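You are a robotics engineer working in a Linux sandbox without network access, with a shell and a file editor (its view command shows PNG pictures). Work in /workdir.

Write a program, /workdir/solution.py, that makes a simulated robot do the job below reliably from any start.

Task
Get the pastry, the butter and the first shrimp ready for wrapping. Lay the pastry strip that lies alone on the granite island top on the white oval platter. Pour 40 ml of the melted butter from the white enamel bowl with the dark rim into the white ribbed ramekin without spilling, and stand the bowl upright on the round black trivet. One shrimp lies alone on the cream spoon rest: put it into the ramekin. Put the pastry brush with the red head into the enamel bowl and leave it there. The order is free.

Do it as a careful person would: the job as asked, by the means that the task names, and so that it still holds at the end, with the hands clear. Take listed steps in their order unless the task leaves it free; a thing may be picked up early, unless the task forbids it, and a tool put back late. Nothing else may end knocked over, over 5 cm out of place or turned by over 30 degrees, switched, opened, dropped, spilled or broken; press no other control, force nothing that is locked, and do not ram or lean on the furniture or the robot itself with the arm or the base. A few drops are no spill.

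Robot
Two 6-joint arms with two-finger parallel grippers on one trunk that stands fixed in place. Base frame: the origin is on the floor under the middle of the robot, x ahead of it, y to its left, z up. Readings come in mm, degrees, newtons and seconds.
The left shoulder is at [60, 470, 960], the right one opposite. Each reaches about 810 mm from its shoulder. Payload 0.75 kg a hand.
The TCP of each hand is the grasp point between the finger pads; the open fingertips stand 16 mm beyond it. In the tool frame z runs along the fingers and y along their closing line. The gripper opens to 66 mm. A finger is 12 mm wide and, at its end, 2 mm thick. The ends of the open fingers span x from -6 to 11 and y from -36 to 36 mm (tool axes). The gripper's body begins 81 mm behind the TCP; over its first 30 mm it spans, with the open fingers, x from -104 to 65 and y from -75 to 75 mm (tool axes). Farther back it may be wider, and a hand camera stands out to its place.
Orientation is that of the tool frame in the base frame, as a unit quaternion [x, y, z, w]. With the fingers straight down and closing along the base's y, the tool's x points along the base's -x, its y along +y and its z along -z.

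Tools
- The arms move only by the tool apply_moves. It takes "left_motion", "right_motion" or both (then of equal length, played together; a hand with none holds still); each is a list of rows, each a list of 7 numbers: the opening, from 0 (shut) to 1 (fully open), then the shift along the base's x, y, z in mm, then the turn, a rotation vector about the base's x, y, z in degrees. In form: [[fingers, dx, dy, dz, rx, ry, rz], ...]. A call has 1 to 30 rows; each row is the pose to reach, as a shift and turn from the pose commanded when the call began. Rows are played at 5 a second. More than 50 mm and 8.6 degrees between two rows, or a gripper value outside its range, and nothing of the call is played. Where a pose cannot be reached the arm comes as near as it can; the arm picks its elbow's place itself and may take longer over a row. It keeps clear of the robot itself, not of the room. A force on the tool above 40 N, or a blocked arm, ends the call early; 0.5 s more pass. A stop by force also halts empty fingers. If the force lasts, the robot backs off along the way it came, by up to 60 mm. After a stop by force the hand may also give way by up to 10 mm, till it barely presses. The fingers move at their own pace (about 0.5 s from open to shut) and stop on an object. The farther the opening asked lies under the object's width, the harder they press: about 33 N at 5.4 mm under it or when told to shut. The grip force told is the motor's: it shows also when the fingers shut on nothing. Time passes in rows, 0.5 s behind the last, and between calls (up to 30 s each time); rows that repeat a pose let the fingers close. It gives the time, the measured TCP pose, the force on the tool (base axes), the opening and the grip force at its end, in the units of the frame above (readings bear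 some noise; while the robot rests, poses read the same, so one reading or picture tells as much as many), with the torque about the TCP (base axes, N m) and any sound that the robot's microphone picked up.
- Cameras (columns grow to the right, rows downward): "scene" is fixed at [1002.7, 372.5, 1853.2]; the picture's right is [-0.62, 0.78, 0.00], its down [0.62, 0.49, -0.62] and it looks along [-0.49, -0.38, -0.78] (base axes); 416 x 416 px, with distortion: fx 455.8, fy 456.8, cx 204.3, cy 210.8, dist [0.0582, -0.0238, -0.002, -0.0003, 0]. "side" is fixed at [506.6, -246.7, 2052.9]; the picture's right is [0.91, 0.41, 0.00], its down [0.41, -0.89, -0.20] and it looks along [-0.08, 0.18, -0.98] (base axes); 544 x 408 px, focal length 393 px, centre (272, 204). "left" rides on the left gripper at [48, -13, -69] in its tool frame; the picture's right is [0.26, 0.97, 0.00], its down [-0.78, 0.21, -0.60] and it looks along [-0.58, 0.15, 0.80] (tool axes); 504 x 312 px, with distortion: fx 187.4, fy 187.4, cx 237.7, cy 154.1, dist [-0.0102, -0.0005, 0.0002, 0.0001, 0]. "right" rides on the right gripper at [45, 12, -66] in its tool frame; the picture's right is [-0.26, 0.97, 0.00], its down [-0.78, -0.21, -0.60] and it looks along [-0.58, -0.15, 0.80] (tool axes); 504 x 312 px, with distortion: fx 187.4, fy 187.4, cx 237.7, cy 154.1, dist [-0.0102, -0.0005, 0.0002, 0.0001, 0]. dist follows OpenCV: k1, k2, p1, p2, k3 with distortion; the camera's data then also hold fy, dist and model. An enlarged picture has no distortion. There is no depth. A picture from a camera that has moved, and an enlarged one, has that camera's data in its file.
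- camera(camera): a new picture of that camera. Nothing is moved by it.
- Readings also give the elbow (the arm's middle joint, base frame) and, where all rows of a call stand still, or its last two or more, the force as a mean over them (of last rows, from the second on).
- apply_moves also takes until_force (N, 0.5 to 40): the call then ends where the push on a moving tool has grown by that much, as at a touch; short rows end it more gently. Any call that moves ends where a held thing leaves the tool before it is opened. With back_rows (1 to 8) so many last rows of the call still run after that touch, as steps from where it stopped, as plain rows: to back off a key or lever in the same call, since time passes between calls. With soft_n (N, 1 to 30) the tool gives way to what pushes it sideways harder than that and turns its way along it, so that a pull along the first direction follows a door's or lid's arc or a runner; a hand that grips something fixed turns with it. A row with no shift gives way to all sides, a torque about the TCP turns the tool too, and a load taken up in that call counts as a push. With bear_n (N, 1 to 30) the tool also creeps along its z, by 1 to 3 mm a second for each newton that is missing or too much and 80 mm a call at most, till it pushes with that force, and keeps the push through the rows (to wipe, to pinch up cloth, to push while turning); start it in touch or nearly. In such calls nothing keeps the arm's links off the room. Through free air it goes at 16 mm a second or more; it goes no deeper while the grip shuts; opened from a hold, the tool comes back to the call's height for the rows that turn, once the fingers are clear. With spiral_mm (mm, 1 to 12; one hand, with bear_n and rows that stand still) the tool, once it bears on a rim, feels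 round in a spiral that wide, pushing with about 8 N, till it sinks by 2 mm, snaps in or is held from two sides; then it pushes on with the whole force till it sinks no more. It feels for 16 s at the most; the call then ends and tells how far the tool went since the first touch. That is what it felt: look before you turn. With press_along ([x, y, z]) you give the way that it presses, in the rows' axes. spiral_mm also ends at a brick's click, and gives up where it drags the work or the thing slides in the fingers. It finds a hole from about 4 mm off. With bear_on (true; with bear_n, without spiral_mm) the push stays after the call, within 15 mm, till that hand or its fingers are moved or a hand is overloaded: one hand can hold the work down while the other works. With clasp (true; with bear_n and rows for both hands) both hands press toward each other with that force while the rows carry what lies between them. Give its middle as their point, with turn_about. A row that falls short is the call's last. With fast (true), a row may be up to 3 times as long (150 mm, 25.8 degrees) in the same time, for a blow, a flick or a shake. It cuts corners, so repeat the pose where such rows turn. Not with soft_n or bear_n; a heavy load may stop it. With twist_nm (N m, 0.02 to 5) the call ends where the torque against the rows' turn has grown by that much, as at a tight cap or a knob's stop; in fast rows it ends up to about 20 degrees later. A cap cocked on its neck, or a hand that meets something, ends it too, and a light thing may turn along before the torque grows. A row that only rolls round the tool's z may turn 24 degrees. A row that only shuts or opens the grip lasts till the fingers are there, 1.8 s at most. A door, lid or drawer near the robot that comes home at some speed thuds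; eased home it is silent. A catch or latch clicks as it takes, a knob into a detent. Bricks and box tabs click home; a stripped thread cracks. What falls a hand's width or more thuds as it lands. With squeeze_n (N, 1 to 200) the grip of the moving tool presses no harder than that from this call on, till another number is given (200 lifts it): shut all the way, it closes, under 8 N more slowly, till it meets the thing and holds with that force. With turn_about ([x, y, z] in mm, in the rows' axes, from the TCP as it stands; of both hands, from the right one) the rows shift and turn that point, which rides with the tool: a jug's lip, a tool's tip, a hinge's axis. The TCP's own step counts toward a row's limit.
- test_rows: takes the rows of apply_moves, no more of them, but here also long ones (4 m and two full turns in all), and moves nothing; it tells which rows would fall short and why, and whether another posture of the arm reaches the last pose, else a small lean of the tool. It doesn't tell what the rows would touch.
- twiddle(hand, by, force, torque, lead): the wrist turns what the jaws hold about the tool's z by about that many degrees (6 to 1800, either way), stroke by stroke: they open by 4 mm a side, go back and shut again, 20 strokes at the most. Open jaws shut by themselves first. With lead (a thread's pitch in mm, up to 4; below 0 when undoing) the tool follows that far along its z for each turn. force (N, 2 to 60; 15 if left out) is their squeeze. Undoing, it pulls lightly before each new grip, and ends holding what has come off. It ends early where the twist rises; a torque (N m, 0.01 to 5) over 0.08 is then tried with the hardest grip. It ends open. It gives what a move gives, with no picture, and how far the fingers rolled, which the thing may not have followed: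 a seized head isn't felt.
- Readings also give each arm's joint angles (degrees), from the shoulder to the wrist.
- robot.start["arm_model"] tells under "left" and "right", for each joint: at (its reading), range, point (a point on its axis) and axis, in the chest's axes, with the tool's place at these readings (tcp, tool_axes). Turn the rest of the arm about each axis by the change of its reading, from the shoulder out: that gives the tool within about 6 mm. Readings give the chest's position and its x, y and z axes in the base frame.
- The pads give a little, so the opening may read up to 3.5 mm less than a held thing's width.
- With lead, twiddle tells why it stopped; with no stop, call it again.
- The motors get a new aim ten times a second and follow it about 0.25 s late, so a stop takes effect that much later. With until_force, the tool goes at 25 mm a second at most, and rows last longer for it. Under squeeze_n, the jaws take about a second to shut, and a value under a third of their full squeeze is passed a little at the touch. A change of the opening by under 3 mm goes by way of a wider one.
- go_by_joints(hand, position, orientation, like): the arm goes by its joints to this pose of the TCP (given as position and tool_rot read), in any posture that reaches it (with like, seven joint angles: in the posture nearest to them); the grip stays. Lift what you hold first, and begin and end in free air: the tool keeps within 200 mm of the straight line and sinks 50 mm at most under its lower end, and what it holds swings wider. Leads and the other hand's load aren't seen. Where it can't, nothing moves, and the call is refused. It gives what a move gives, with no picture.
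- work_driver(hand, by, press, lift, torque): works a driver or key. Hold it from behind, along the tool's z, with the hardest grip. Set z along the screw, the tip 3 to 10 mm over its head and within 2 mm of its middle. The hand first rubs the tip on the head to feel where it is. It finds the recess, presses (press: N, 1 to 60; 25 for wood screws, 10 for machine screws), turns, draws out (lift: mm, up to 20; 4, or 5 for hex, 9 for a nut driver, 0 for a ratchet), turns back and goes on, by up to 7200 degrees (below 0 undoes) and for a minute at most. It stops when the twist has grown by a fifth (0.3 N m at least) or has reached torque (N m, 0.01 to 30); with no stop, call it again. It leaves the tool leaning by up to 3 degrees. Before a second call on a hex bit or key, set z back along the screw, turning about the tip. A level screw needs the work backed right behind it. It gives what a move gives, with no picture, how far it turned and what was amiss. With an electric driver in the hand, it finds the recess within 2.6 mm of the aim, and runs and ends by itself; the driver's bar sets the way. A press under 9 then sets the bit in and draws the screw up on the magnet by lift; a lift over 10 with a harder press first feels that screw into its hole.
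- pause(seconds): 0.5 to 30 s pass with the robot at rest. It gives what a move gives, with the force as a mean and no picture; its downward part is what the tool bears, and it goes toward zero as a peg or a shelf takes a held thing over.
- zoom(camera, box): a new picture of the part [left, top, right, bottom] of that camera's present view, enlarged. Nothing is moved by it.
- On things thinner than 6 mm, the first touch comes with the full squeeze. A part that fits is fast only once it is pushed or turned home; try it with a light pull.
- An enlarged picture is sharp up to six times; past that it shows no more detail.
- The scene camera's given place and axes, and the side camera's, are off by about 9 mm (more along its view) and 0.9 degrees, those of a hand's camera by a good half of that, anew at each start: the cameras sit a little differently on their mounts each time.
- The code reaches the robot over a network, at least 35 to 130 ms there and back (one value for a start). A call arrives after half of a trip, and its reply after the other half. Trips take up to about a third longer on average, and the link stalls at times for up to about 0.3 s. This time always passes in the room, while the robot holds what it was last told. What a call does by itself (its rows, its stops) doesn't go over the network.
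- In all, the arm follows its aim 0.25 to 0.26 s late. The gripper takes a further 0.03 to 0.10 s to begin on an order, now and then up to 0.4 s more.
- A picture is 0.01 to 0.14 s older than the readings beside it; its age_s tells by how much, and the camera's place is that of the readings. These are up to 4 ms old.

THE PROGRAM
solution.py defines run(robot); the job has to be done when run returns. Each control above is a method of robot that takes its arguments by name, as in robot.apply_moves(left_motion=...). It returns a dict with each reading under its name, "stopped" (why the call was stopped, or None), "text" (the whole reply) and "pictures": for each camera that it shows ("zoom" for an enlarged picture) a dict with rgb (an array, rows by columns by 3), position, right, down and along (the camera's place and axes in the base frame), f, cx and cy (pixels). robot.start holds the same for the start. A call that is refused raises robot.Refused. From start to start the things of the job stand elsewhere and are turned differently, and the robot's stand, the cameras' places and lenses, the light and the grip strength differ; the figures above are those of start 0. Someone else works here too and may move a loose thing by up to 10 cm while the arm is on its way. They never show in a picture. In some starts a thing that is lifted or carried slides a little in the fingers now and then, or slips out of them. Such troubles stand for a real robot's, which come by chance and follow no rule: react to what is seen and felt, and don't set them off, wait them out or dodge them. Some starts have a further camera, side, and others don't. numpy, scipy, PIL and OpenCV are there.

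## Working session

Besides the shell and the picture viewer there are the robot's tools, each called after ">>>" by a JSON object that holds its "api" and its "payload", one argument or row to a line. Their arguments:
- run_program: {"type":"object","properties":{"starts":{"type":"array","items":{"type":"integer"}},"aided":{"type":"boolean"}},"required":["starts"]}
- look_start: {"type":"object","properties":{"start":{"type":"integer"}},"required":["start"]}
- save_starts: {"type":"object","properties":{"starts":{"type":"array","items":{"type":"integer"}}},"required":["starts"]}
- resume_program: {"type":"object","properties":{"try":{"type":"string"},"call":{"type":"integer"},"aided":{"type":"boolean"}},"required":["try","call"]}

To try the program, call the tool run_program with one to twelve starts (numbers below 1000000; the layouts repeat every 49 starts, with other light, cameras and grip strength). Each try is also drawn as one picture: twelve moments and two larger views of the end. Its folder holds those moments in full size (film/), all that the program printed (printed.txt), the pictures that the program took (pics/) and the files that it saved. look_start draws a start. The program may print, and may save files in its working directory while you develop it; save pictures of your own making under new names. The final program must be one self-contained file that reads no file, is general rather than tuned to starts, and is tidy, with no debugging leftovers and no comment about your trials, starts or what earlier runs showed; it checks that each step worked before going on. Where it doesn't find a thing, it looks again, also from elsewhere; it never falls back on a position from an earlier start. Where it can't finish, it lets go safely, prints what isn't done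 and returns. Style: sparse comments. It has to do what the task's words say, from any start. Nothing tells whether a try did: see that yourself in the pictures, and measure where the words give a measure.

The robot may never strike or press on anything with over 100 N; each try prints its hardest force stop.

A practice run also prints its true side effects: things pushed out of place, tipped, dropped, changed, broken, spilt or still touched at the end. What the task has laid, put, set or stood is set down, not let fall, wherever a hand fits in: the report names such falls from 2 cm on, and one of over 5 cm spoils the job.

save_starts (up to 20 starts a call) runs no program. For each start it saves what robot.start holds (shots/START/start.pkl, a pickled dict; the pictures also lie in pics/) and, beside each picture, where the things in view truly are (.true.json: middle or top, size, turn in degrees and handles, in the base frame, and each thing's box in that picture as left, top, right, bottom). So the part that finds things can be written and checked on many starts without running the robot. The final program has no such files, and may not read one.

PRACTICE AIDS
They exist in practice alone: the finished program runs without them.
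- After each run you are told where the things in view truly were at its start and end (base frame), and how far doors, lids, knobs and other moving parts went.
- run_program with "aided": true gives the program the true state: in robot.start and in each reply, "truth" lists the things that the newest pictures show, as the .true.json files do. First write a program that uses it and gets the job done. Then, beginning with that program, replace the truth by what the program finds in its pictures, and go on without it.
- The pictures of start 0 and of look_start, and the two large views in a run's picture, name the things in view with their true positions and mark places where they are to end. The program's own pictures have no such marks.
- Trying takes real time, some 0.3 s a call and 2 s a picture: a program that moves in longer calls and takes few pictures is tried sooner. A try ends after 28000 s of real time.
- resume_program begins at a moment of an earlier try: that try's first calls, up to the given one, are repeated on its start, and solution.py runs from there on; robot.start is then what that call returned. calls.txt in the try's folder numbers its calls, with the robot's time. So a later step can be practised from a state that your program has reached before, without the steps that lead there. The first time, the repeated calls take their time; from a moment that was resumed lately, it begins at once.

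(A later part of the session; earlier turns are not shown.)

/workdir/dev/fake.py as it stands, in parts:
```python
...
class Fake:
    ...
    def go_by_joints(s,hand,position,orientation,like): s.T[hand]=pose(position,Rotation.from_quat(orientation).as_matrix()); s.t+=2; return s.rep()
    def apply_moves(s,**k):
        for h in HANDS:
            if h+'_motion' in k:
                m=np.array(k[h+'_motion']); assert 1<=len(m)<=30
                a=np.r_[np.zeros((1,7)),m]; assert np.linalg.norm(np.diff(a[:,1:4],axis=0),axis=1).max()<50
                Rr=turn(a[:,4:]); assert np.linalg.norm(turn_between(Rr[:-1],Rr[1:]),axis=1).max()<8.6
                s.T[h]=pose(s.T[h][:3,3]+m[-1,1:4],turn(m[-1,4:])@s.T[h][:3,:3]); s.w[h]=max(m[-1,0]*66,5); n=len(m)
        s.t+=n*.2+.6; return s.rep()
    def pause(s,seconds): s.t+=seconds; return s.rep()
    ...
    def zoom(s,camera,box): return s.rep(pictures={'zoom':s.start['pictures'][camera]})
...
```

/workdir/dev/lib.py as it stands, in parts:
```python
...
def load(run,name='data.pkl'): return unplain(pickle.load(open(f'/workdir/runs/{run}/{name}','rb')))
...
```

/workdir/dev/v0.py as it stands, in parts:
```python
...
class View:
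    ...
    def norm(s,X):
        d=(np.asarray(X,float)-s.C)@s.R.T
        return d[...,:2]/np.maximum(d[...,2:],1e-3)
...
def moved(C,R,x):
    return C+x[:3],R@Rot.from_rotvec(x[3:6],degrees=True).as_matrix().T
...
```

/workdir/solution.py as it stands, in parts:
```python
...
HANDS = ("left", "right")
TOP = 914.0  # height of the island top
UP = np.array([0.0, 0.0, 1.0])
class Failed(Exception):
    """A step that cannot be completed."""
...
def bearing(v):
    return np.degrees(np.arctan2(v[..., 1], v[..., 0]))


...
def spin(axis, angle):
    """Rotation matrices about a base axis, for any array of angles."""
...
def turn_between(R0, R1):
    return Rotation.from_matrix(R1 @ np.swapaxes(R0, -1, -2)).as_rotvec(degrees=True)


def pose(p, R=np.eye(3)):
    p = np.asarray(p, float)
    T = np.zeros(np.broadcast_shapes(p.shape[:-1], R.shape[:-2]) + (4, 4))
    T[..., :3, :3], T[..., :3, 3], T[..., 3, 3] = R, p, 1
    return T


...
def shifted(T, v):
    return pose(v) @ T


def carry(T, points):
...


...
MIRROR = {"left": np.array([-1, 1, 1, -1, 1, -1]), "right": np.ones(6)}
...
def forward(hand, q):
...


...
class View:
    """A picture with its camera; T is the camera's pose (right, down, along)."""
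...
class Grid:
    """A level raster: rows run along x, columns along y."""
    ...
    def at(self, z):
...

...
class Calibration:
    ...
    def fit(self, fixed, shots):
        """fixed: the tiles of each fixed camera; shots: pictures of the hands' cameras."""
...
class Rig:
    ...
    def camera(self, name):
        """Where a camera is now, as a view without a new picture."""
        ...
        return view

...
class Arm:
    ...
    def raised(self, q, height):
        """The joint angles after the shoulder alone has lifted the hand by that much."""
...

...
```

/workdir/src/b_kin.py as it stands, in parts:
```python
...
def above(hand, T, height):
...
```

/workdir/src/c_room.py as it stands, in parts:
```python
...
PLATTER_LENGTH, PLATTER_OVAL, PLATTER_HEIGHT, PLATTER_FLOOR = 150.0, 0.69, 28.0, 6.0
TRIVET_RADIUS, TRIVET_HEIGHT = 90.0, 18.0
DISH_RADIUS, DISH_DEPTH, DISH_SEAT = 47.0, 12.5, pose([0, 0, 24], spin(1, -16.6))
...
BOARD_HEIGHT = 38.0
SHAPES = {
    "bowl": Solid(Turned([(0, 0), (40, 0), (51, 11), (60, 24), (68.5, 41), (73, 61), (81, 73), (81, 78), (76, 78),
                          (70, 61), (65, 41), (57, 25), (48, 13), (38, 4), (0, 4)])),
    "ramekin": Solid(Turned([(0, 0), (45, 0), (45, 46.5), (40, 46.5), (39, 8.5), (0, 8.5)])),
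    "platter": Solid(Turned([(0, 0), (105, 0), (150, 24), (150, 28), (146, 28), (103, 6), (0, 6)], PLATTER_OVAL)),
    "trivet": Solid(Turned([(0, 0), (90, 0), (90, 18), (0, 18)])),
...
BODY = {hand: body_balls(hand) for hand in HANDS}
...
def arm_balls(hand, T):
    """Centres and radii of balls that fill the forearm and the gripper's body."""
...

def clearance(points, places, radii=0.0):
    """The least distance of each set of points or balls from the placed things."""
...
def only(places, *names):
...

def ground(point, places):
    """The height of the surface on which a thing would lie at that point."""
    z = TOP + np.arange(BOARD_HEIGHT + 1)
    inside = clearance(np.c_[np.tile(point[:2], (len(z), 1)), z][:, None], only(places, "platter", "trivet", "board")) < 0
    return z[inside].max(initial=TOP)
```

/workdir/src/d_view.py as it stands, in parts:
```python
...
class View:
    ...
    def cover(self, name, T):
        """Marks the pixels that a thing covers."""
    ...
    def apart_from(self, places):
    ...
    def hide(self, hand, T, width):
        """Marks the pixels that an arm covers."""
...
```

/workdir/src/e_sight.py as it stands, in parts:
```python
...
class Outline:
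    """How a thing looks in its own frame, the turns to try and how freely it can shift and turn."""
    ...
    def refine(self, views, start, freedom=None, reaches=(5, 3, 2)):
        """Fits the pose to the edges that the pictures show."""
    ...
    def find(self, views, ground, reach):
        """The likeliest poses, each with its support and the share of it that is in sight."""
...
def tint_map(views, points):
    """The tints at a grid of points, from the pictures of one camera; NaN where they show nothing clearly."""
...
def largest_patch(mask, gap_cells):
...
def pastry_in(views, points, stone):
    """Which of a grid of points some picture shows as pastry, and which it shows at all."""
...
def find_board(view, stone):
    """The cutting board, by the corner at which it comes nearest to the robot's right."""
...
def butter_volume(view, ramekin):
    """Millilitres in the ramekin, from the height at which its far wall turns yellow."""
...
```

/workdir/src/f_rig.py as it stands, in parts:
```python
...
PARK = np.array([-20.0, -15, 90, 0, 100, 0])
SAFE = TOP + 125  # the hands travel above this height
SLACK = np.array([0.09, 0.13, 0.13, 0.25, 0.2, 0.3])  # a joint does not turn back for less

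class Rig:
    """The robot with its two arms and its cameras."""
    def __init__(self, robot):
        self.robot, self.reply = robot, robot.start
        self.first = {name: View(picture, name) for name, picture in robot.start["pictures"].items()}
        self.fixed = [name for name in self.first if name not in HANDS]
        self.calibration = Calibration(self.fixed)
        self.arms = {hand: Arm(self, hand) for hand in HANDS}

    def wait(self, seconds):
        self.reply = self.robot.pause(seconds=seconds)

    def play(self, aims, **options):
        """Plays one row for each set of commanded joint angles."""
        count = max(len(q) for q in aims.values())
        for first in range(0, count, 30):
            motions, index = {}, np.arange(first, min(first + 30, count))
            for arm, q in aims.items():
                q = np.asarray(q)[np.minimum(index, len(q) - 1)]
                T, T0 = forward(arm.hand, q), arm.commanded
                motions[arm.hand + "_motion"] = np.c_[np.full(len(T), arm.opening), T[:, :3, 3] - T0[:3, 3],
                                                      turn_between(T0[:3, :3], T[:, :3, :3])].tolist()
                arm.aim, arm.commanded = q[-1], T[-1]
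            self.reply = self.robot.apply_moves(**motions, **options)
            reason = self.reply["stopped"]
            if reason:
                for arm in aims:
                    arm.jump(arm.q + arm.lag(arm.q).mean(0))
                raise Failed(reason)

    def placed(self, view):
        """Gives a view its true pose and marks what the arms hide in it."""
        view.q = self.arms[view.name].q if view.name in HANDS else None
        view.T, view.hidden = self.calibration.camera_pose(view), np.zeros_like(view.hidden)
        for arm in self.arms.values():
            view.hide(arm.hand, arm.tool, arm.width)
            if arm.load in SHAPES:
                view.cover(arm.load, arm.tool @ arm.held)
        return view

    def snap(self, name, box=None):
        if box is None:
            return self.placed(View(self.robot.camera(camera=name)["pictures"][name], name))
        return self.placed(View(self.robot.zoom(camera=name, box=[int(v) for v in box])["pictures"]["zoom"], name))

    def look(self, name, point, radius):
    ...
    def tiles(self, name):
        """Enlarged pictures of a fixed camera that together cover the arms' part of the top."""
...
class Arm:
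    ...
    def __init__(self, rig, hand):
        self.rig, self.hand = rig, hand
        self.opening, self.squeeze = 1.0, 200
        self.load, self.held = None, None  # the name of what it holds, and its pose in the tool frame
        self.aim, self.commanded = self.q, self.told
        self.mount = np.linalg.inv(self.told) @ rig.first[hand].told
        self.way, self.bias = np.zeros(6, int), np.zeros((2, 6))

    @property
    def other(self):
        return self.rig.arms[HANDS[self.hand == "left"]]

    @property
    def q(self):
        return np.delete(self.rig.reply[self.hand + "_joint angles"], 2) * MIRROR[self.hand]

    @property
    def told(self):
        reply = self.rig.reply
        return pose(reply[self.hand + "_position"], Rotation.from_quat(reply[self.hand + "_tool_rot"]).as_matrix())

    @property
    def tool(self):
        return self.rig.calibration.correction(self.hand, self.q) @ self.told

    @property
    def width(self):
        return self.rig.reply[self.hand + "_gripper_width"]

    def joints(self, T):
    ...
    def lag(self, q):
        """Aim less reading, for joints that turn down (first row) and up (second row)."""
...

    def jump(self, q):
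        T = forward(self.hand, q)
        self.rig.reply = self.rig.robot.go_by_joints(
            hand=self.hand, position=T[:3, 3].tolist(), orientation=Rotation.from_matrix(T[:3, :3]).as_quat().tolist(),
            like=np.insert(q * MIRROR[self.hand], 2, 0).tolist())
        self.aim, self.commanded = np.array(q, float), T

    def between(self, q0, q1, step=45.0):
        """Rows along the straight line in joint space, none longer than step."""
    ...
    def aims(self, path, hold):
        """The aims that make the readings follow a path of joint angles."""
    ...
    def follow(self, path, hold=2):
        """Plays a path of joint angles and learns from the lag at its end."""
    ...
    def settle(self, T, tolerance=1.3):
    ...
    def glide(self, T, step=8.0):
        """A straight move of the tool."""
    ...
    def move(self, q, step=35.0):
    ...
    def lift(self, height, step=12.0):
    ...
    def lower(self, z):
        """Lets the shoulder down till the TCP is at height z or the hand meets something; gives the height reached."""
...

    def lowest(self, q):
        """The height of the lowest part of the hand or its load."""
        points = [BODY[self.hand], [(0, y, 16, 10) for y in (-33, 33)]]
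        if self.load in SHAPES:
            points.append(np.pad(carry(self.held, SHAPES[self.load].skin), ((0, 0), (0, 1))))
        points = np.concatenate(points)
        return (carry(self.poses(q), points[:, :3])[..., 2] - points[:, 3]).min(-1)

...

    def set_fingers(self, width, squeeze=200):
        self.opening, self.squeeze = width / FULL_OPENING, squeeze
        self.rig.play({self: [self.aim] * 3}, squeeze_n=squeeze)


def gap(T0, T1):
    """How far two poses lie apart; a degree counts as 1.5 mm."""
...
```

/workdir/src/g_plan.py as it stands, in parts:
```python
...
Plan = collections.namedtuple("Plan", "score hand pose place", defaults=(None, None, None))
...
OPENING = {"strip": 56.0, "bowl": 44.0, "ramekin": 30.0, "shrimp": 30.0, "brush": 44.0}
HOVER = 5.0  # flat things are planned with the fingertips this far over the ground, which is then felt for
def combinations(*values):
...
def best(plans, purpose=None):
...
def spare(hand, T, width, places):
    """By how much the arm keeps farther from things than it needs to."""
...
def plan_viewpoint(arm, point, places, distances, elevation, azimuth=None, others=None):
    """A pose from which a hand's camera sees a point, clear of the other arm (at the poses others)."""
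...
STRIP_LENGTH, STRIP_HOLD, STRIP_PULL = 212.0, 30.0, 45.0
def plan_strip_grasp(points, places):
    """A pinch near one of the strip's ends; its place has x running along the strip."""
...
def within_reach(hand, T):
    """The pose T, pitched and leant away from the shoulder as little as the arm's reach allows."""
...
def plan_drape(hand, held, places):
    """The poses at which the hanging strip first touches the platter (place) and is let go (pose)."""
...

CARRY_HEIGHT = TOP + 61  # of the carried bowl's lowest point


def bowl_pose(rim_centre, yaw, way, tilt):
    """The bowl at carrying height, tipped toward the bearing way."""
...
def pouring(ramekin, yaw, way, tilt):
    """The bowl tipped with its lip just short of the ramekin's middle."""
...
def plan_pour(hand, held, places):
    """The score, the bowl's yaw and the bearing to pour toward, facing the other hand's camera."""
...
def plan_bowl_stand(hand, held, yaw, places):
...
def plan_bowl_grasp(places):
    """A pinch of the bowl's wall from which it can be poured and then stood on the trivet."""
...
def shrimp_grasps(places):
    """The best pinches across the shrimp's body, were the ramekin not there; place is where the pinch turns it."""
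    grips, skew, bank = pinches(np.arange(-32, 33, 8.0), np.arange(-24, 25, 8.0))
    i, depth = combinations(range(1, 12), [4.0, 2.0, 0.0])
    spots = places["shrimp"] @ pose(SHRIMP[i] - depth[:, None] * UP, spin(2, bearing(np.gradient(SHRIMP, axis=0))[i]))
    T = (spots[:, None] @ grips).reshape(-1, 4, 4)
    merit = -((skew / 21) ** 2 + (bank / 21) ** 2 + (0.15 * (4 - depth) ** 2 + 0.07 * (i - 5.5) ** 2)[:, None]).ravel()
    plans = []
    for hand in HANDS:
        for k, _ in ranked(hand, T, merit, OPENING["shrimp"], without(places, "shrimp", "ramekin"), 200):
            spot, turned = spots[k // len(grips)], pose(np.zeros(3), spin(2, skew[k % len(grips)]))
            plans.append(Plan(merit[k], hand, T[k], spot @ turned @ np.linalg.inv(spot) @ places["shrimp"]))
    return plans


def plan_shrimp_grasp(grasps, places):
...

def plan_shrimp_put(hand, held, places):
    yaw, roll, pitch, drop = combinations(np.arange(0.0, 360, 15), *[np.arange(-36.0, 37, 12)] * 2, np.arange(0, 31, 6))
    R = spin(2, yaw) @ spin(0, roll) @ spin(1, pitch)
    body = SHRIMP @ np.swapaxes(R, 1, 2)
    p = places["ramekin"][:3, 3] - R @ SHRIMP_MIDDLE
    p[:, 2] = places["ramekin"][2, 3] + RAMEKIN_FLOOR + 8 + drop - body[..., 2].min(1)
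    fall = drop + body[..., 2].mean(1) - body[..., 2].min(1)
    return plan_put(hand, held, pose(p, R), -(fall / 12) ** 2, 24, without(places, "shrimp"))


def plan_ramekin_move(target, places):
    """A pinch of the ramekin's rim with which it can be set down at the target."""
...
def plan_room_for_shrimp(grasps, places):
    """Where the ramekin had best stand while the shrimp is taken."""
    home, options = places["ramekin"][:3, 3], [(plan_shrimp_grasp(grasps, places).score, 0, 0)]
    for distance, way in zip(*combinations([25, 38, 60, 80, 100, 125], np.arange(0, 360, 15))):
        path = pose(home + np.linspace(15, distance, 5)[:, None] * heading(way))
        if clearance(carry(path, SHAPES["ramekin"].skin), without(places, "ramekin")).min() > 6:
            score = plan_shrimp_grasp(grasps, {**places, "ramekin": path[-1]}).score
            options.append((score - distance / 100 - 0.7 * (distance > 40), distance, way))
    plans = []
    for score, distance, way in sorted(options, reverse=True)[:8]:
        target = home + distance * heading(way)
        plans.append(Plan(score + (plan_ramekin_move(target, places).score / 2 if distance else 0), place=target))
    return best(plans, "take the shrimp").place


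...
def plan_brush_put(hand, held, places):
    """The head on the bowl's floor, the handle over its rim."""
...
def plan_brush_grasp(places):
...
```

```bash
cd /workdir && cp -r src old/src2 && python3 - <<'E'
import re
def sub(path, old, new):
    s=open(path).read()
    assert s.count(old)==1,(path,old,s.count(old))
    open(path,'w').write(s.replace(old,new))
f='src/c_room.py'
s=open(f).read()
i=s.index('def ground(')
s=s[:i]+'''def ground(points, places):
    """The height of the surface on which a thing would lie at each of the points."""
    height, flat = np.full(points.shape[:-1], TOP), points[..., None, :] * [1, 1, 0]
    for z in TOP + np.arange(0.5, BOARD_HEIGHT):
        height[clearance(flat + z * UP, only(places, "platter", "trivet", "board")) < 0] = z + 0.5
    return height
'''
open(f,'w').write(s)

f='src/f_rig.py'
sub(f,'''SAFE = TOP + 125  # the hands travel above this height
''','''STATIONS = np.array([[2, 1, 77, 0, 102, 0], [-1, 4, 85, 24, 83, -2], [20, 17, 60, 0, 87, 110], [21, 25, 56, 0, 54, 150],
                     [16, 17, 66, -26, 81, 60], [24, -5, 90, 0, 90, -70], [36, 20, 54, 0, 96, -20]], float)
CARRY_HEIGHT = TOP + 61  # of a carried thing's lowest point
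''')
sub(f,'''        self.robot, self.reply = robot, robot.start
''','''        self.robot, self.reply = robot, robot.start
        self.places = {}  # the poses of the things that stand on the top
''')
sub(f,'''    def wait(self, seconds):
        self.reply = self.robot.pause(seconds=seconds)
''','''    @property
    def safe(self):
        """The height above which empty hands travel."""
        return max([TOP + 125] + [carry(T, SHAPES[name].skin)[:, 2].max() + 30 for name, T in self.places.items()])

    def call(self, control, **arguments):
        try:
            return getattr(self.robot, control)(**arguments)
        except self.robot.Refused as refusal:
            raise Failed(str(refusal)) from None

    def wait(self, seconds):
        self.reply = self.call("pause", seconds=seconds)
''')
sub(f,'''            motions, index = {}, np.arange(first, min(first + 30, count))
            for arm, q in aims.items():
                q = np.asarray(q)[np.minimum(index, len(q) - 1)]
                T, T0 = forward(arm.hand, q), arm.commanded
                motions[arm.hand + "_motion"] = np.c_[np.full(len(T), arm.opening), T[:, :3, 3] - T0[:3, 3],
                                                      turn_between(T0[:3, :3], T[:, :3, :3])].tolist()
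                arm.aim, arm.commanded = q[-1], T[-1]
            self.reply = self.robot.apply_moves(**motions, **options)
            reason = self.reply["stopped"]
            if reason:
                for arm in aims:
                    arm.jump(arm.q + arm.lag(arm.q).mean(0))
                raise Failed(reason)
''','''            index = np.arange(first, min(first + 30, count))
            rows = {arm: np.asarray(q)[np.minimum(index, len(q) - 1)] for arm, q in aims.items()}
            self.reply = self.call("apply_moves", **{arm.hand + "_motion": arm.motion(q) for arm, q in rows.items()},
                                   **options)
            reason = self.reply["stopped"]
            for arm, q in rows.items():
                arm.aim, arm.commanded = (arm.q, arm.told) if reason else (q[-1], forward(arm.hand, q[-1]))
            if reason:
                raise Failed(reason)

    def sweep(self, stations):
        """Pictures of the hands' cameras from poses that both arms take as mirror images."""
        shots = []
        for q in stations:
            goals = {arm: q * MIRROR[hand] for hand, arm in self.arms.items()}
            self.play({arm: np.r_[arm.between(arm.aim, goal), [goal]] for arm, goal in goals.items()})
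            shots += [self.snap(hand) for hand in HANDS]
        return shots
''')
sub(f,'''            return self.placed(View(self.robot.camera(camera=name)["pictures"][name], name))
        return self.placed(View(self.robot.zoom(camera=name, box=[int(v) for v in box])["pictures"]["zoom"], name))
''','''            return self.placed(View(self.call("camera", camera=name)["pictures"][name], name))
        return self.placed(View(self.call("zoom", camera=name, box=[int(v) for v in box])["pictures"]["zoom"], name))
''')
sub(f,'''    def jump(self, q):
        T = forward(self.hand, q)
        self.rig.reply = self.rig.robot.go_by_joints(
            hand=self.hand, position=T[:3, 3].tolist(), orientation=Rotation.from_matrix(T[:3, :3]).as_quat().tolist(),
            like=np.insert(q * MIRROR[self.hand], 2, 0).tolist())
''','''    def motion(self, aims):
        T, T0 = forward(self.hand, aims), self.commanded
        return np.c_[np.full(len(T), self.opening), T[:, :3, 3] - T0[:3, 3],
                     turn_between(T0[:3, :3], T[:, :3, :3])].tolist()

    def jump(self, q):
        T = forward(self.hand, q)
        self.rig.reply = self.rig.call("go_by_joints", hand=self.hand, position=T[:3, 3].tolist(),
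                                       orientation=Rotation.from_matrix(T[:3, :3]).as_quat().tolist(),
                                       like=np.insert(q * MIRROR[self.hand], 2, 0).tolist())
''')
s=open(f).read()
i=s.index('    def lowest(self, q):'); j=s.index('    def set_fingers(')
s=s[:i]+'''    def burden(self):
        """Points of the load, in the tool frame."""
        return carry(self.held, SHAPES[self.load].skin) if self.load in SHAPES else np.zeros((1, 3))

    def lowest(self, q):
        """The height of the lowest part of the hand or its load."""
        balls = np.r_[BODY[self.hand], [(0, y, 16, 10) for y in (-33, 33)], np.pad(self.burden(), ((0, 0), (0, 1)))]
        height = (carry(self.poses(q), balls[:, :3])[..., 2] - balls[:, 3]).min(-1)
        return height - (STRIP_LENGTH - STRIP_HOLD - 20) * (self.load == "strip")

    def route(self, goal):
        """A path to above the joint angles goal; a load is kept as low as the things on the way allow."""
        line = np.r_[[self.q], self.between(self.q, goal, 12 if self.load else 35)]
        lowest = TOP + 20 if self.load == "ramekin" else CARRY_HEIGHT
        for floor in np.linspace(lowest, self.rig.safe, 6) if self.load else [self.rig.safe]:
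            path = raised(self.hand, line, np.maximum(floor - self.lowest(line), 0))
            T = self.poses(path)
            if min(spare(self.hand, T, self.width, self.rig.places).min(),
                   clearance(carry(T, self.burden()), self.rig.places).min()) > 11:
                break
        return np.r_[self.between(self.q, path[0], 8 if self.load else 20), path[1:]]

    def travel(self, goal):
        """Goes to above the joint angles goal, after whichever hand is free has made way."""
        if self.other.gap_to(self.poses(np.r_[self.route(goal), [goal]])).min() < 25:
            (self if self.other.load else self.other).park()
        self.follow(self.route(goal))

    def park(self):
        self.follow(self.route(PARK * MIRROR[self.hand]))

    def hull(self, T):
        return np.concatenate([arm_balls(self.hand, T)[0][:, ::2], T[:, None, :3, 3], carry(T, self.burden()[::5])], 1)

    def gap_to(self, T, own=None):
        """The distance of the other arm, at each of the tool poses T, from this one (or from its poses own)."""
        mine = self.hull(self.tool[None] if own is None else own)
        return cKDTree(mine.reshape(-1, 3)).query(self.other.hull(T))[0].min(1) - 75

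'''+s[j:]
open(f,'w').write(s)

f='src/g_plan.py'
sub(f,'''CARRY_HEIGHT = TOP + 61  # of the carried bowl's lowest point


''','')
sub(f,'''    spots = places["shrimp"] @ pose(SHRIMP[i] - depth[:, None] * UP, spin(2, bearing(np.gradient(SHRIMP, axis=0))[i]))
''','''    upright = spin(2, bearing(np.gradient(SHRIMP, axis=0))[i]) @ spin(0, 180 * (places["shrimp"][2, 2] < 0))
    spots = places["shrimp"] @ pose(SHRIMP[i], upright) @ pose(-depth[:, None] * UP)
''')
sub(f,'''def plan_shrimp_put(hand, held, places):
    yaw, roll, pitch, drop = combinations(np.arange(0.0, 360, 15), *[np.arange(-36.0, 37, 12)] * 2, np.arange(0, 31, 6))
    R = spin(2, yaw) @ spin(0, roll) @ spin(1, pitch)
''','''def plan_shrimp_put(hand, held, places):
    yaw, roll, pitch, drop = combinations(np.arange(0.0, 360, 15), *[np.arange(-36.0, 37, 12)] * 2, np.arange(0, 31, 6))
    R = spin(2, yaw) @ spin(0, roll + 180 * (held[2, 2] > 0)) @ spin(1, pitch)
''')
E
cat > src/h_scene.py <<'E'


# ---------------------------------------------------------------- keeping track of the things

THINGS = ("bowl", "ramekin", "rest", "platter", "trivet", "brush", "shrimp")
SURE = {"trivet": 0.45, "rest": 0.55, "shrimp": 0.5}  # the least support that is believed, where it is not 0.6
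REGION = pose(MIDDLE), (320, 540)


class Scene:
    """Finds the things and checks that they stay where they were found."""

    def __init__(self, rig):
        self.rig, self.places = rig, rig.places
        self.strip = None  # the points that the pastry covers while it lies on the top
        self.stone = {}  # the granite's tints in each camera
        self.lost = {}  # where things left the hand

    def survey(self):
        rig = self.rig
        for arm in rig.arms.values():
            arm.jump(PARK * MIRROR[arm.hand])
        fixed, shots = {name: rig.tiles(name) for name in rig.fixed}, []
        for shift in (0, -8, 4):
            shots += rig.sweep(STATIONS + [shift, 0, 0, 0, 0, 2 * shift])
            if min(rig.calibration.fit(fixed, shots).values()) >= 5:
                break
        else:
            raise Failed("the cameras cannot be calibrated")
        granite = Grid((380, -600), (640, 560), 6).at(TOP)
        for name in rig.first:
            views = fixed.get(name) or [shot for shot in shots if shot.name == name]
            self.stone[name] = np.nanmedian(tint_map(views, granite), (0, 1))
        rig.sweep([PARK])
        for name in rig.fixed:
            board = find_board(rig.snap(name), self.stone[name])
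            if board is not None:
                self.places["board"] = board
        self.update(shots)

    def overview(self):
        return [tile for name in self.rig.fixed for tile in self.rig.tiles(name)] + [self.rig.snap(h) for h in HANDS]

    def roam(self):
        spots = Grid((400, -450), (601, 451), 200).at(TOP).reshape(-1, 3)
        return [view for spot in spots for view in self.look_at(spot, 260, 300)]

    def look_at(self, point, radius, distance=220):
        """Pictures of a point from every camera, after the best placed free hand has gone near it."""
        plans = []
        for arm in self.rig.arms.values():
            if not arm.load:
                others = None if arm.other.load else arm.other.poses(PARK * MIRROR[arm.other.hand])[None]
                plans.append(plan_viewpoint(arm, point, self.places, distance * np.array([1, 1.3, 1.7]), 72, None, others))
        self.point_camera(best(plans))
        return self.rig.views(point, radius)

    def point_camera(self, plan):
        if plan.pose is not None:
            arm = self.rig.arms[plan.hand]
            arm.travel(arm.joints(plan.pose))
            arm.opening = 1.0
            arm.move(arm.joints(plan.pose), 25)

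    def clear_of_taller(self, name, views):
        taller = only(self.places, *THINGS[:THINGS.index(name)]) if name in ("trivet", "brush") else {}
        return [view.apart_from(taller) for view in views]

    def grounds(self, name):
        """The planes on which a thing may lie, each with how far it extends."""
        places = self.places
        trivet = [(places["trivet"] @ pose([0, 0, TRIVET_HEIGHT]), (80, 80))] if "trivet" in places else []
        if name != "shrimp":
            return [REGION] + (trivet if name in ("bowl", "brush") else [])
        if "rest" not in places:
            return []
        near = pose(self.lost.get(name, places["rest"][:3, 3]) * [1, 1, 0] + TOP * UP)
        level = [(near, (130, 130)), *trivet]
        level += [(places["platter"] @ pose([0, 0, PLATTER_FLOOR]), (110, 75))] if "platter" in places else []
        planes = [(places["rest"] @ DISH_SEAT @ pose([0, 0, -3.5]), (20, 20))]
        planes += [(T @ pose(7 * UP), reach) for T, reach in level]
        return [(T @ pose(np.zeros(3), spin(0, flip)), reach) for T, reach in planes for flip in (0, 180)]

    def search(self, name, views):
        """Poses at which the thing may be, with their support, the likeliest first."""
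        views, found = self.clear_of_taller(name, views), []
        for plane, reach in self.grounds(name):
            found += OUTLINES[name].find(views, plane, reach)
            if max(support for _, support, _ in found) > 0.72:
                break
        return sorted(((T, support) for T, support, _ in found if support > 0.3), key=lambda found: -found[1])

    def stays(self, name, views):
        """False if the pictures show that the thing is not where it was."""
        views, place = self.clear_of_taller(name, views), self.places[name]
        T = OUTLINES[name].refine(views, place)
        support, seen = OUTLINES[name].support(views, T)
        return seen < 0.35 or (support > 0.8 * SURE.get(name, 0.6) * seen and gap(T, place) < 6)

    def update(self, more_views=()):
        """Looks over the top and searches for whatever is not where it was."""
        views = self.overview() + list(more_views)
        for name in THINGS[:-1]:
            if not self.holder(name) and not (name in self.places and self.stays(name, views)):
                self.places.pop(name, None)
                for T, support in self.search(name, views)[:1]:
                    if support > 0.8 * SURE.get(name, 0.6):
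                        self.places[name] = T

    def holder(self, name):
        return next((arm for arm in self.rig.arms.values() if arm.load == name), None)

    def guesses(self, name):
        if name in self.places:
            yield self.places[name]
        for look in (self.overview, self.roam):
            yield from (T for T, _ in self.search(name, look())[:3])

    def inspect(self, name):
        """Finds a thing's exact pose from close by."""
        outline = OUTLINES[name]
        for guess in self.guesses(name):
            views = self.clear_of_taller(name, self.look_at(guess[:3, 3] + 15 * UP, outline.radius + 35))
            T, support, seen = outline.find(views, guess, (16, 16))[0]
            if seen > 0.5 and support > SURE.get(name, 0.6) * seen:
                self.places[name] = T
                return T
        self.places.pop(name, None)
        raise Failed(f"the {name} cannot be found")

    def pastry(self, views, points):
        others = only(self.places, "bowl", "ramekin", "rest", "brush", "board")
        return pastry_in([view.apart_from(others) for view in views], points, self.stone)

    def strip_in(self, views, plane, reach):
        """The points of the largest patch of pastry, if it is large enough to be the strip."""
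        points = Grid(plane[:2, 3] - reach, plane[:2, 3] + reach, 2.0).at(TOP)
        points[..., 2] = ground(points, self.places) + 4
        patch = largest_patch(self.pastry(views, points)[0], 6)
        return points[patch] if 4 * patch.sum() > 2000 else None

    def inspect_strip(self):
        for look in (list, self.overview, self.roam):
            rough = self.strip if look is list else self.strip_in(look(), *REGION)
            if rough is not None:
                self.strip = self.strip_in(self.look_at(rough.mean(0), 170, 260), pose(rough.mean(0)), 170)
                if self.strip is not None:
                    return self.strip
        raise Failed("the pastry cannot be found")

    def strip_stays(self, views):
        pastry, shown = self.pastry(views, Grid(self.strip.min(0), self.strip.max(0) + 1, 2.0).at(self.strip[:, 2].mean()))
        cells = tuple(np.round((self.strip - self.strip.min(0))[:, :2] / 2).astype(int).T)
        return shown[cells].mean() < 0.3 or pastry[cells].sum() > 0.6 * shown[cells].sum()

    def confirm(self, point):
        """Raises Failed if something near a point has been moved."""
        views = self.rig.views(point, 190)
        for name in THINGS:
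            if name in self.places and np.linalg.norm(self.places[name][:2, 3] - point[:2]) < 110 + OUTLINES[name].radius:
                if not self.stays(name, views):
                    raise Failed(f"the {name} has moved")
        if self.strip is not None and np.linalg.norm(self.strip - point, axis=1).min() < 40:
            if not self.strip_stays(views):
                raise Failed("the pastry has moved")
E
cat > src/i_job.py <<'E'


# ---------------------------------------------------------------- the job

BUTTER, ML_PER_DEGREE = 40.0, 5.5
GRIPS = {  # the opening asked, the squeeze, and the least and greatest opening with the thing between the fingers
    "strip": (12, 5, -1, 30), "bowl": (0, 200, 1.5, 10), "ramekin": (0, 200, 1.2, 10), "shrimp": (0, 5, 3, 26),
    "brush": (0, 200, 8, 26)}


class Job:
    def __init__(self, robot):
        self.rig = Rig(robot)
        self.scene, self.places = Scene(self.rig), self.rig.places
        self.volume = 0.0  # of the butter in the ramekin, as last measured
        self.set_aside = np.zeros(3)  # by how much the ramekin has been shifted
        self.taken_at = {}

    # taking and putting

    def approach(self, arm, T):
        """Brings the hand to just over the pose T while the other hand's camera watches."""
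        q, point = arm.joints(T), T[:3, 3]
        poses = arm.poses(raised(arm.hand, q, np.array([0.0, 70, 140])))
        self.scene.point_camera(plan_viewpoint(arm.other, point, self.places, [300, 380, 460], 55, None, poses))
        arm.travel(q)
        self.scene.confirm(point)
        arm.move(raised(arm.hand, q, 25), 12)
        arm.settle(above(arm.hand, T, 25))
        self.scene.confirm(point)

    def descend(self, arm, T, beyond):
        """Goes down to the pose T and feels on for as much as beyond."""
        self.approach(arm, T)
        if arm.lower(T[2, 3] - beyond) > T[2, 3] + 10:
            raise Failed("something is in the hand's way")

    def take(self, name, plan, beyond=0.0):
        arm, (width, squeeze, least, most) = self.rig.arms[plan.hand], GRIPS[name]
        arm.set_fingers(OPENING[name])
        self.descend(arm, plan.pose, beyond)
        arm.set_fingers(width, squeeze)
        if not least < arm.width < most:
            arm.set_fingers(OPENING[name])
            raise Failed(f"the fingers missed the {name}")
        arm.load, arm.held, self.taken_at[name] = name, np.linalg.inv(arm.tool) @ plan.place, arm.tool
        self.places.pop(name, None)
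        return arm

    def release(self, arm, width):
        arm.set_fingers(width)
        if arm.load in SHAPES:
            self.places[arm.load] = arm.tool @ arm.held
        arm.load = None
        arm.lift(45)
        arm.park()

    def put(self, arm, plan, width):
        self.descend(arm, best([plan], f"put the {arm.load} down").pose, 8)
        self.release(arm, width)
        return plan.place

    def regard(self, arm):
        """Finds out how the load now sits in the fingers."""
        outline, T = OUTLINES[arm.load], arm.tool @ arm.held
        views = self.rig.views(carry(T, outline.points).mean(0), outline.radius + 30, bare=True)
        T = outline.refine([view for view in views if view.name != arm.hand], T, TILTS, (12, 8, 5, 3, 2))
        support, seen = outline.support(views, T)
        if seen > 0.5 and support > 0.55 * seen:
            arm.held = np.linalg.inv(arm.tool) @ T

    # the pastry

    def pastry_laid(self):
        if self.scene.holder("strip"):
            return False
        points, platter = self.scene.inspect_strip(), self.scene.inspect("platter")
        local = carry(np.linalg.inv(platter), points)
        return np.mean(np.hypot(local[:, 0], local[:, 1] / PLATTER_OVAL) < PLATTER_LENGTH - 3) > 0.97

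    def take_strip(self):
        plan = plan_strip_grasp(self.scene.strip, self.places)
        arm = self.take("strip", plan, HOVER + 7)
        self.scene.strip, along = None, plan.place[:3, 0]
        T = shifted(arm.tool, 15 * UP - STRIP_PULL * along)
        arm.glide(T, 6)
        arm.glide(within_reach(arm.hand, shifted(T, 190 * UP + 110 * along)).pose, 12)
        return arm

    def lay_pastry(self):
        arm = self.scene.holder("strip") or self.take_strip()
        self.scene.inspect("platter")
        plan = best([plan_drape(arm.hand, arm.held, self.places)], "lay the pastry")
        arm.travel(arm.joints(plan.place))
        self.scene.confirm(self.places["platter"][:3, 3])
        arm.glide(plan.place)
        arm.glide(above(arm.hand, plan.pose, 15))
        arm.lower(plan.pose[2, 3])
        self.release(arm, 40)

    # the butter

    def butter_poured(self):
        return self.volume > BUTTER - 3

    def take_bowl(self):
        for name in ("trivet", "ramekin", "bowl"):
            self.scene.inspect(name)
        arm = self.take("bowl", plan_bowl_grasp(self.places))
        arm.lift(CARRY_HEIGHT - TOP, 5)
        return arm

    def measure(self, viewer):
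        view = self.rig.look(viewer.hand, self.places["ramekin"][:3, 3] + 25 * UP, 58, bare=True)
        if not view or not self.scene.stays("ramekin", [view]):
            raise Failed("the ramekin has moved")
        self.volume = butter_volume(view, self.places["ramekin"])

    def pour_butter(self):
        arm = self.scene.holder("bowl") or self.take_bowl()
        ramekin = self.scene.inspect("ramekin")
        self.regard(arm)
        score, yaw, way = plan_pour(arm.hand, arm.held, self.places)
        if not np.isfinite(score):
            raise Failed("there is no room or reach to pour")

        def tipped(tilt):
            return pouring(ramekin, yaw, way, np.array(tilt, float)) @ np.linalg.inv(arm.held)

        arm.travel(arm.joints(tipped(25)))
        azimuth = way - np.sign(way) * 25
        self.scene.point_camera(best([plan_viewpoint(arm.other, ramekin[:3, 3] + 25 * UP, self.places, [210, 250], 42,
                                                     azimuth, tipped([25, 45, 62]))], "watch the butter"))
        self.regard(arm)
        arm.glide(tipped(30), 5)
        self.regard(arm)
        tilt = 32.0
        try:
            self.measure(arm.other)
            while not self.butter_poured():
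                while self.volume < BUTTER - 2.5:
                    tilt += np.clip((BUTTER - self.volume - 8) / ML_PER_DEGREE / 3, 0.4, 2)
                    if tilt > 95:
                        raise Failed("the bowl is empty")
                    arm.glide(tipped(tilt), 4)
                    self.rig.wait(0.7)
                    self.measure(arm.other)
                arm.follow([arm.joints(tipped(tilt - 8))])
                self.rig.wait(1.5)
                self.measure(arm.other)
        finally:
            arm.glide(tipped(25), 6)

    def bowl_stands(self):
        if self.scene.holder("bowl"):
            return False
        bowl = self.scene.inspect("bowl")
        return "trivet" in self.places and np.linalg.norm(bowl[:2, 3] - self.places["trivet"][:2, 3]) < 30

    def stand_bowl(self):
        arm = self.scene.holder("bowl") or self.take_bowl()
        self.scene.inspect("trivet")
        self.regard(arm)
        yaw = bearing((arm.tool @ arm.held)[:3, 0])
        self.places["bowl"] = self.put(arm, plan_bowl_stand(arm.hand, arm.held, yaw, self.places), OPENING["bowl"])

    # the shrimp

    def shrimp_in(self):
        return "shrimp" in self.taken_at and not self.scene.holder("shrimp") and "shrimp" not in self.scene.lost

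    def move_ramekin(self, shift):
        start = self.scene.inspect("ramekin")
        arm = self.take("ramekin", best([plan_ramekin_move(start[:3, 3] + shift, self.places)], "move the ramekin"))
        self.put(arm, Plan(0, arm.hand, shifted(arm.tool, shift), shifted(start, shift)), OPENING["ramekin"])
        self.places["ramekin"] = shifted(start, shift)
        self.set_aside += shift

    def take_shrimp(self):
        for name in ("ramekin", "rest", "shrimp"):
            self.scene.inspect(name)
        shift = plan_room_for_shrimp(shrimp_grasps(self.places), self.places) - self.places["ramekin"][:3, 3]
        if shift.any():
            self.move_ramekin(shift)
            for name in ("ramekin", "rest", "shrimp"):
                self.scene.inspect(name)
        return self.take("shrimp", best([plan_shrimp_grasp(shrimp_grasps(self.places), self.places)], "take the shrimp"))

    def put_shrimp(self):
        arm = self.scene.holder("shrimp") or self.take_shrimp()
        self.scene.lost.pop("shrimp", None)
        self.put(arm, plan_shrimp_put(arm.hand, arm.held, self.places), 24)
        del self.places["shrimp"]
        self.scene.look_at(self.places["ramekin"][:3, 3] + 20 * UP, 75)

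    def ramekin_back(self):
        return np.linalg.norm(self.set_aside) < 40

    def return_ramekin(self):
        self.move_ramekin(-self.set_aside)

    # the brush

    def brush_in(self):
        return "brush" in self.taken_at and not self.scene.holder("brush") and "brush" not in self.scene.lost

    def put_brush(self):
        arm = self.scene.holder("brush")
        if not arm:
            for name in ("bowl", "brush"):
                self.scene.inspect(name)
            arm = self.take("brush", plan_brush_grasp(self.places), HOVER + 7)
            arm.lift(CARRY_HEIGHT - TOP)
        self.scene.lost.pop("brush", None)
        self.regard(arm)
        self.put(arm, plan_brush_put(arm.hand, arm.held, self.places), 34)
        self.scene.look_at(self.places["bowl"][:3, 3] + 40 * UP, 130, 260)

    # trying again and giving up

    def recover(self):
        for arm in self.rig.arms.values():
            if arm.load and arm.width < GRIPS[arm.load][2]:
                self.scene.lost[arm.load] = arm.tool[:3, 3]
                arm.load = None
        for arm in self.rig.arms.values():
            if arm.load:
                arm.follow(arm.route(arm.q))
            else:
                arm.park()
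                arm.jump(PARK * MIRROR[arm.hand])
        self.scene.update()

    def complete(self, done, act):
        """Tries a step till it is seen to be done; gives what went wrong if it never is."""
        trouble = None
        for attempt in range(7):
            try:
                if trouble:
                    self.recover()
                if done():
                    return None
                trouble = None
                if attempt < 6:
                    act()
            except Failed as failure:
                trouble = str(failure)
        return trouble or "it did not hold"

    def run(self):
        steps = {"lay the pastry on the platter": (self.pastry_laid, self.lay_pastry),
                 "pour the butter": (self.butter_poured, self.pour_butter),
                 "stand the bowl on the trivet": (self.bowl_stands, self.stand_bowl),
                 "put the shrimp into the ramekin": (self.shrimp_in, self.put_shrimp),
                 "stand the ramekin back": (self.ramekin_back, self.return_ramekin),
                 "put the brush into the bowl": (self.brush_in, self.put_brush)}
        self.scene.survey()
        for step, (done, act) in steps.items():
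            trouble = self.complete(done, act)
            if trouble:
                print(f"Not done: {step} ({trouble}).")
        for arm in self.rig.arms.values():
            arm.park()


def run(robot):
    Job(robot).run()
E
python3 - <<'E'
def sub(path, old, new):
    s=open(path).read()
    assert s.count(old)==1,(path,old,s.count(old))
    open(path,'w').write(s.replace(old,new))
f='/workdir/src/f_rig.py'
sub(f,'''            view.hide(arm.hand, arm.tool, arm.width)
            if arm.load in SHAPES:
                view.cover(arm.load, arm.tool @ arm.held)
        return view
''','''            view.hide(arm.hand, arm.tool, arm.width)
        return view

    def loads(self):
        return {arm.load: arm.tool @ arm.held for arm in self.arms.values() if arm.load in SHAPES}
''')
f='/workdir/src/i_job.py'
s=open(f).read().replace(', bare=True','')
open(f,'w').write(s)
f='/workdir/src/h_scene.py'
sub(f,'''        taller = only(self.places, *THINGS[:THINGS.index(name)]) if name in ("trivet", "brush") else {}
        return [view.apart_from(taller) for view in views]
''','''        taller = only(self.places, *THINGS[:THINGS.index(name)]) if name in ("trivet", "brush") else {}
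        return [view.apart_from({**taller, **self.rig.loads()}) for view in views]
''')
E
cat > dev/log.py <<'E'


# ======== development logging
import pickle, time, functools, sys, traceback
np.set_printoptions(linewidth=220, suppress=True, precision=1)
LOG = {'calls': [], 'views': [], 'events': [], 'n': 0, 't': 0.0, 'depth': 0, 'truth': {}}
def _strip(r):
    r = dict(r); r['pictures'] = {k: {a: b for a, b in p.items() if a != 'rgb'} for k, p in r.get('pictures', {}).items()}
    return r
def say(*a): print(f"[{LOG['n']:3d} {LOG['t']:5.1f}]", '  ' * LOG['depth'], *a, flush=True)
class Recorder:
    def __init__(s, robot): s._r = robot; s.start = robot.start; s.Refused = robot.Refused; LOG['start'] = _strip(robot.start)
    def __getattr__(s, name):
        def call(**kw):
            LOG['n'] += 1
            try: r = getattr(s._r, name)(**kw)
            except s.Refused as e:
                LOG['calls'].append((name, kw, str(e))); say('REFUSED', name, e); raise
            LOG['calls'].append((name, kw, _strip(r))); LOG['t'] = r.get('t', LOG['t'])
            for t in r.get('truth', []): LOG['truth'][t['name']] = t
            if r.get('stopped'): say('STOPPED', r['stopped'], {h: (r[h + '_ft_force'], r[h + '_joint angles']) for h in HANDS})
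            for l in r['text'].split('\n'):
                if any(w in l for w in ('short', 'sound', 'heard', 'thud', 'slip', 'slid', 'itself')): say('TEXT', l)
            return r
        return call
def _fmt(o):
    if isinstance(o, Plan): return f"Plan({o.score:.1f} {o.hand} {_fmt(o.pose)} | {_fmt(o.place)})"
    if isinstance(o, Arm): return o.hand
    if isinstance(o, np.ndarray):
        if o.shape == (4, 4): return f"<{o[:3, 3]} x{bearing(o[:3, 0]):.0f} z{np.degrees(np.arccos(np.clip(o[2, 2], -1, 1))):.0f}/{bearing(o[:3, 2]):.0f}>"
        return str(o) if o.size <= 6 else f"pts{len(o)}@{o.reshape(-1, o.shape[-1]).mean(0)}"
    if isinstance(o, (float, np.floating)): return f"{o:.2f}"
    if isinstance(o, (list, tuple)):
        if o and isinstance(o[0], View): return 'views:' + ','.join(v.name[:2] for v in o)
        return '(' + ', '.join(_fmt(x) for x in o[:4]) + ')'
    if isinstance(o, dict): return '{..}'
    if isinstance(o, (Job, Scene, Rig, Calibration)): return ''
    return str(o)[:60]
def trace_fn(owner, name, enter=False, extra=None):
    f = owner[name] if isinstance(owner, dict) else getattr(owner, name)
    @functools.wraps(f)
    def g(*a, **k):
        head = f"{name}({' '.join(filter(None, (_fmt(x) for x in a)))})"
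        if enter: say('>', head); LOG['depth'] += 1
        t0 = time.process_time()
        try: r = f(*a, **k)
        except Failed as e:
            say('FAILED in', name, e) if not hasattr(e, 'said') else 0; e.said = 1; raise
        finally: LOG['depth'] -= enter
        if not enter or r is not None or extra: say(head if not enter else '< ' + name, '->', _fmt(r), extra(r, *a) if extra else '', f'{time.process_time() - t0:.0f}s' if time.process_time() - t0 > 3 else '')
        return r
    if isinstance(owner, dict): owner[name] = g
    else: setattr(owner, name, g)
_support = Outline.support
def _sup(s, views, T):
    r = _support(s, views, T); LOG['sup'] = (T, r); return r
Outline.support = _sup
_find = Outline.find
def _fnd(s, views, g, reach):
    r = _find(s, views, g, reach); LOG['found'] = r; return r
Outline.find = _fnd
_snap = Rig.snap
def _sn(s, name, box=None):
    v = _snap(s, name, box); v.n = LOG['n']
    LOG['views'].append(dict(n=v.n, name=name, tools={h: (a.tool, a.width, a.load, a.held) for h, a in s.arms.items()}, places=dict(s.places), T=v.T, q=v.q)); return v
Rig.snap = _sn
NAMES = {'bowl': 'white enamel bowl', 'brush': 'pastry brush', 'shrimp': 'peeled shrimp', 'strip': 'kataifi pastry strip', 'platter': 'serving platter', 'ramekin': 'ramekin', 'trivet': 'trivet'}
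def _tr(name):
    t = LOG['truth'].get(NAMES.get(name)); return f"TRUE {t['centre']} {t.get('yaw', '')} {t.get('tilt', '')}" if t else ''
def _state(arm): return f"{_fmt(arm.tool)} w{arm.width} q{np.round(arm.q)} e{arm.aim - arm.q} F{arm.rig.reply[arm.hand + '_ft_force']}"
def instrument(G):
    for n in ('take', 'put', 'lay_pastry', 'pour_butter', 'stand_bowl', 'put_shrimp', 'put_brush', 'move_ramekin', 'recover'): trace_fn(Job, n, True)
    for n in ('pastry_laid', 'bowl_stands', 'shrimp_in', 'brush_in'): trace_fn(Job, n)
    trace_fn(Job, 'approach', extra=lambda r, s, arm, T: f"err {arm.tool[:3, 3] - above(arm.hand, T, 25)[:3, 3]} {_state(arm)}")
    trace_fn(Job, 'regard', extra=lambda r, s, arm: f"{_fmt(LOG['sup'])} now {_fmt(arm.tool @ arm.held)} held {_fmt(arm.held)} {_tr(arm.load)}")
    trace_fn(Job, 'measure', extra=lambda r, s, v: f"{s.volume:.1f} ml tilt {_fmt(v.other.tool @ v.other.held)} {_tr('bowl')}")
    trace_fn(Scene, 'inspect', extra=lambda r, s, n: f"{_fmt(LOG['found'][0][1:])} {_tr(n)}")
    trace_fn(Scene, 'stays', extra=lambda r, s, n, v: f"{_fmt(LOG['sup'][1])} gap {gap(LOG['sup'][0], s.places[n]):.1f}")
    for n in ('search', 'inspect_strip', 'strip_stays', 'point_camera'): trace_fn(Scene, n)
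    trace_fn(Calibration, 'fit', extra=lambda r, *a: str(r))
    trace_fn(Arm, 'lower', extra=lambda r, arm, z: _state(arm))
    trace_fn(Arm, 'set_fingers', extra=lambda r, arm, *a: _state(arm))
    for n in ('plan_pour', 'plan_room_for_shrimp', 'plan_drape_', 'find_board'):
        if n in G: trace_fn(G, n)
instrument(globals())
_run = run
def run(robot):
    try: _run(Recorder(robot))
    except Exception: traceback.print_exc(file=sys.stdout); raise
    finally:
        say('END'); pickle.dump({k: LOG[k] for k in ('start', 'calls', 'views')}, open('log.pkl', 'wb'))
E
cat > mk.sh <<'E'
#!/bin/sh
# mk.sh [extra files]: solution.py = src + extras
cat /workdir/src/[a-z]_*.py "$@" > /workdir/solution.py; python3 -m py_compile /workdir/solution.py
E
./mk.sh dev/log.py; python3 -m pyflakes solution.py 2>&1 | head; wc -l solution.py; ls runs/010_start4/pics | tail -3; cat runs/010_start4/pics/045_zoom.json; sed -n 44,48p runs/010_start4/calls.txt
```

```text
python3.13: No module named pyflakes
1817 solution.py
193_zoom.png
194_side.json
194_side.png
{"position": [1123.6, 54.0, 1713.9], "right": [-0.0653, 0.9979, 0.0], "down": [0.6601, 0.0432, -0.7499], "along": [-0.7483, -0.0489, -0.6615], "f": 1679.6, "cx": 204.5, "cy": -12.9, "age_s": 0.058}44 58.5 s zoom
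45 58.6 s zoom
46 58.7 s camera
47 60.7 s apply_moves
48 60.8 s zoom
```

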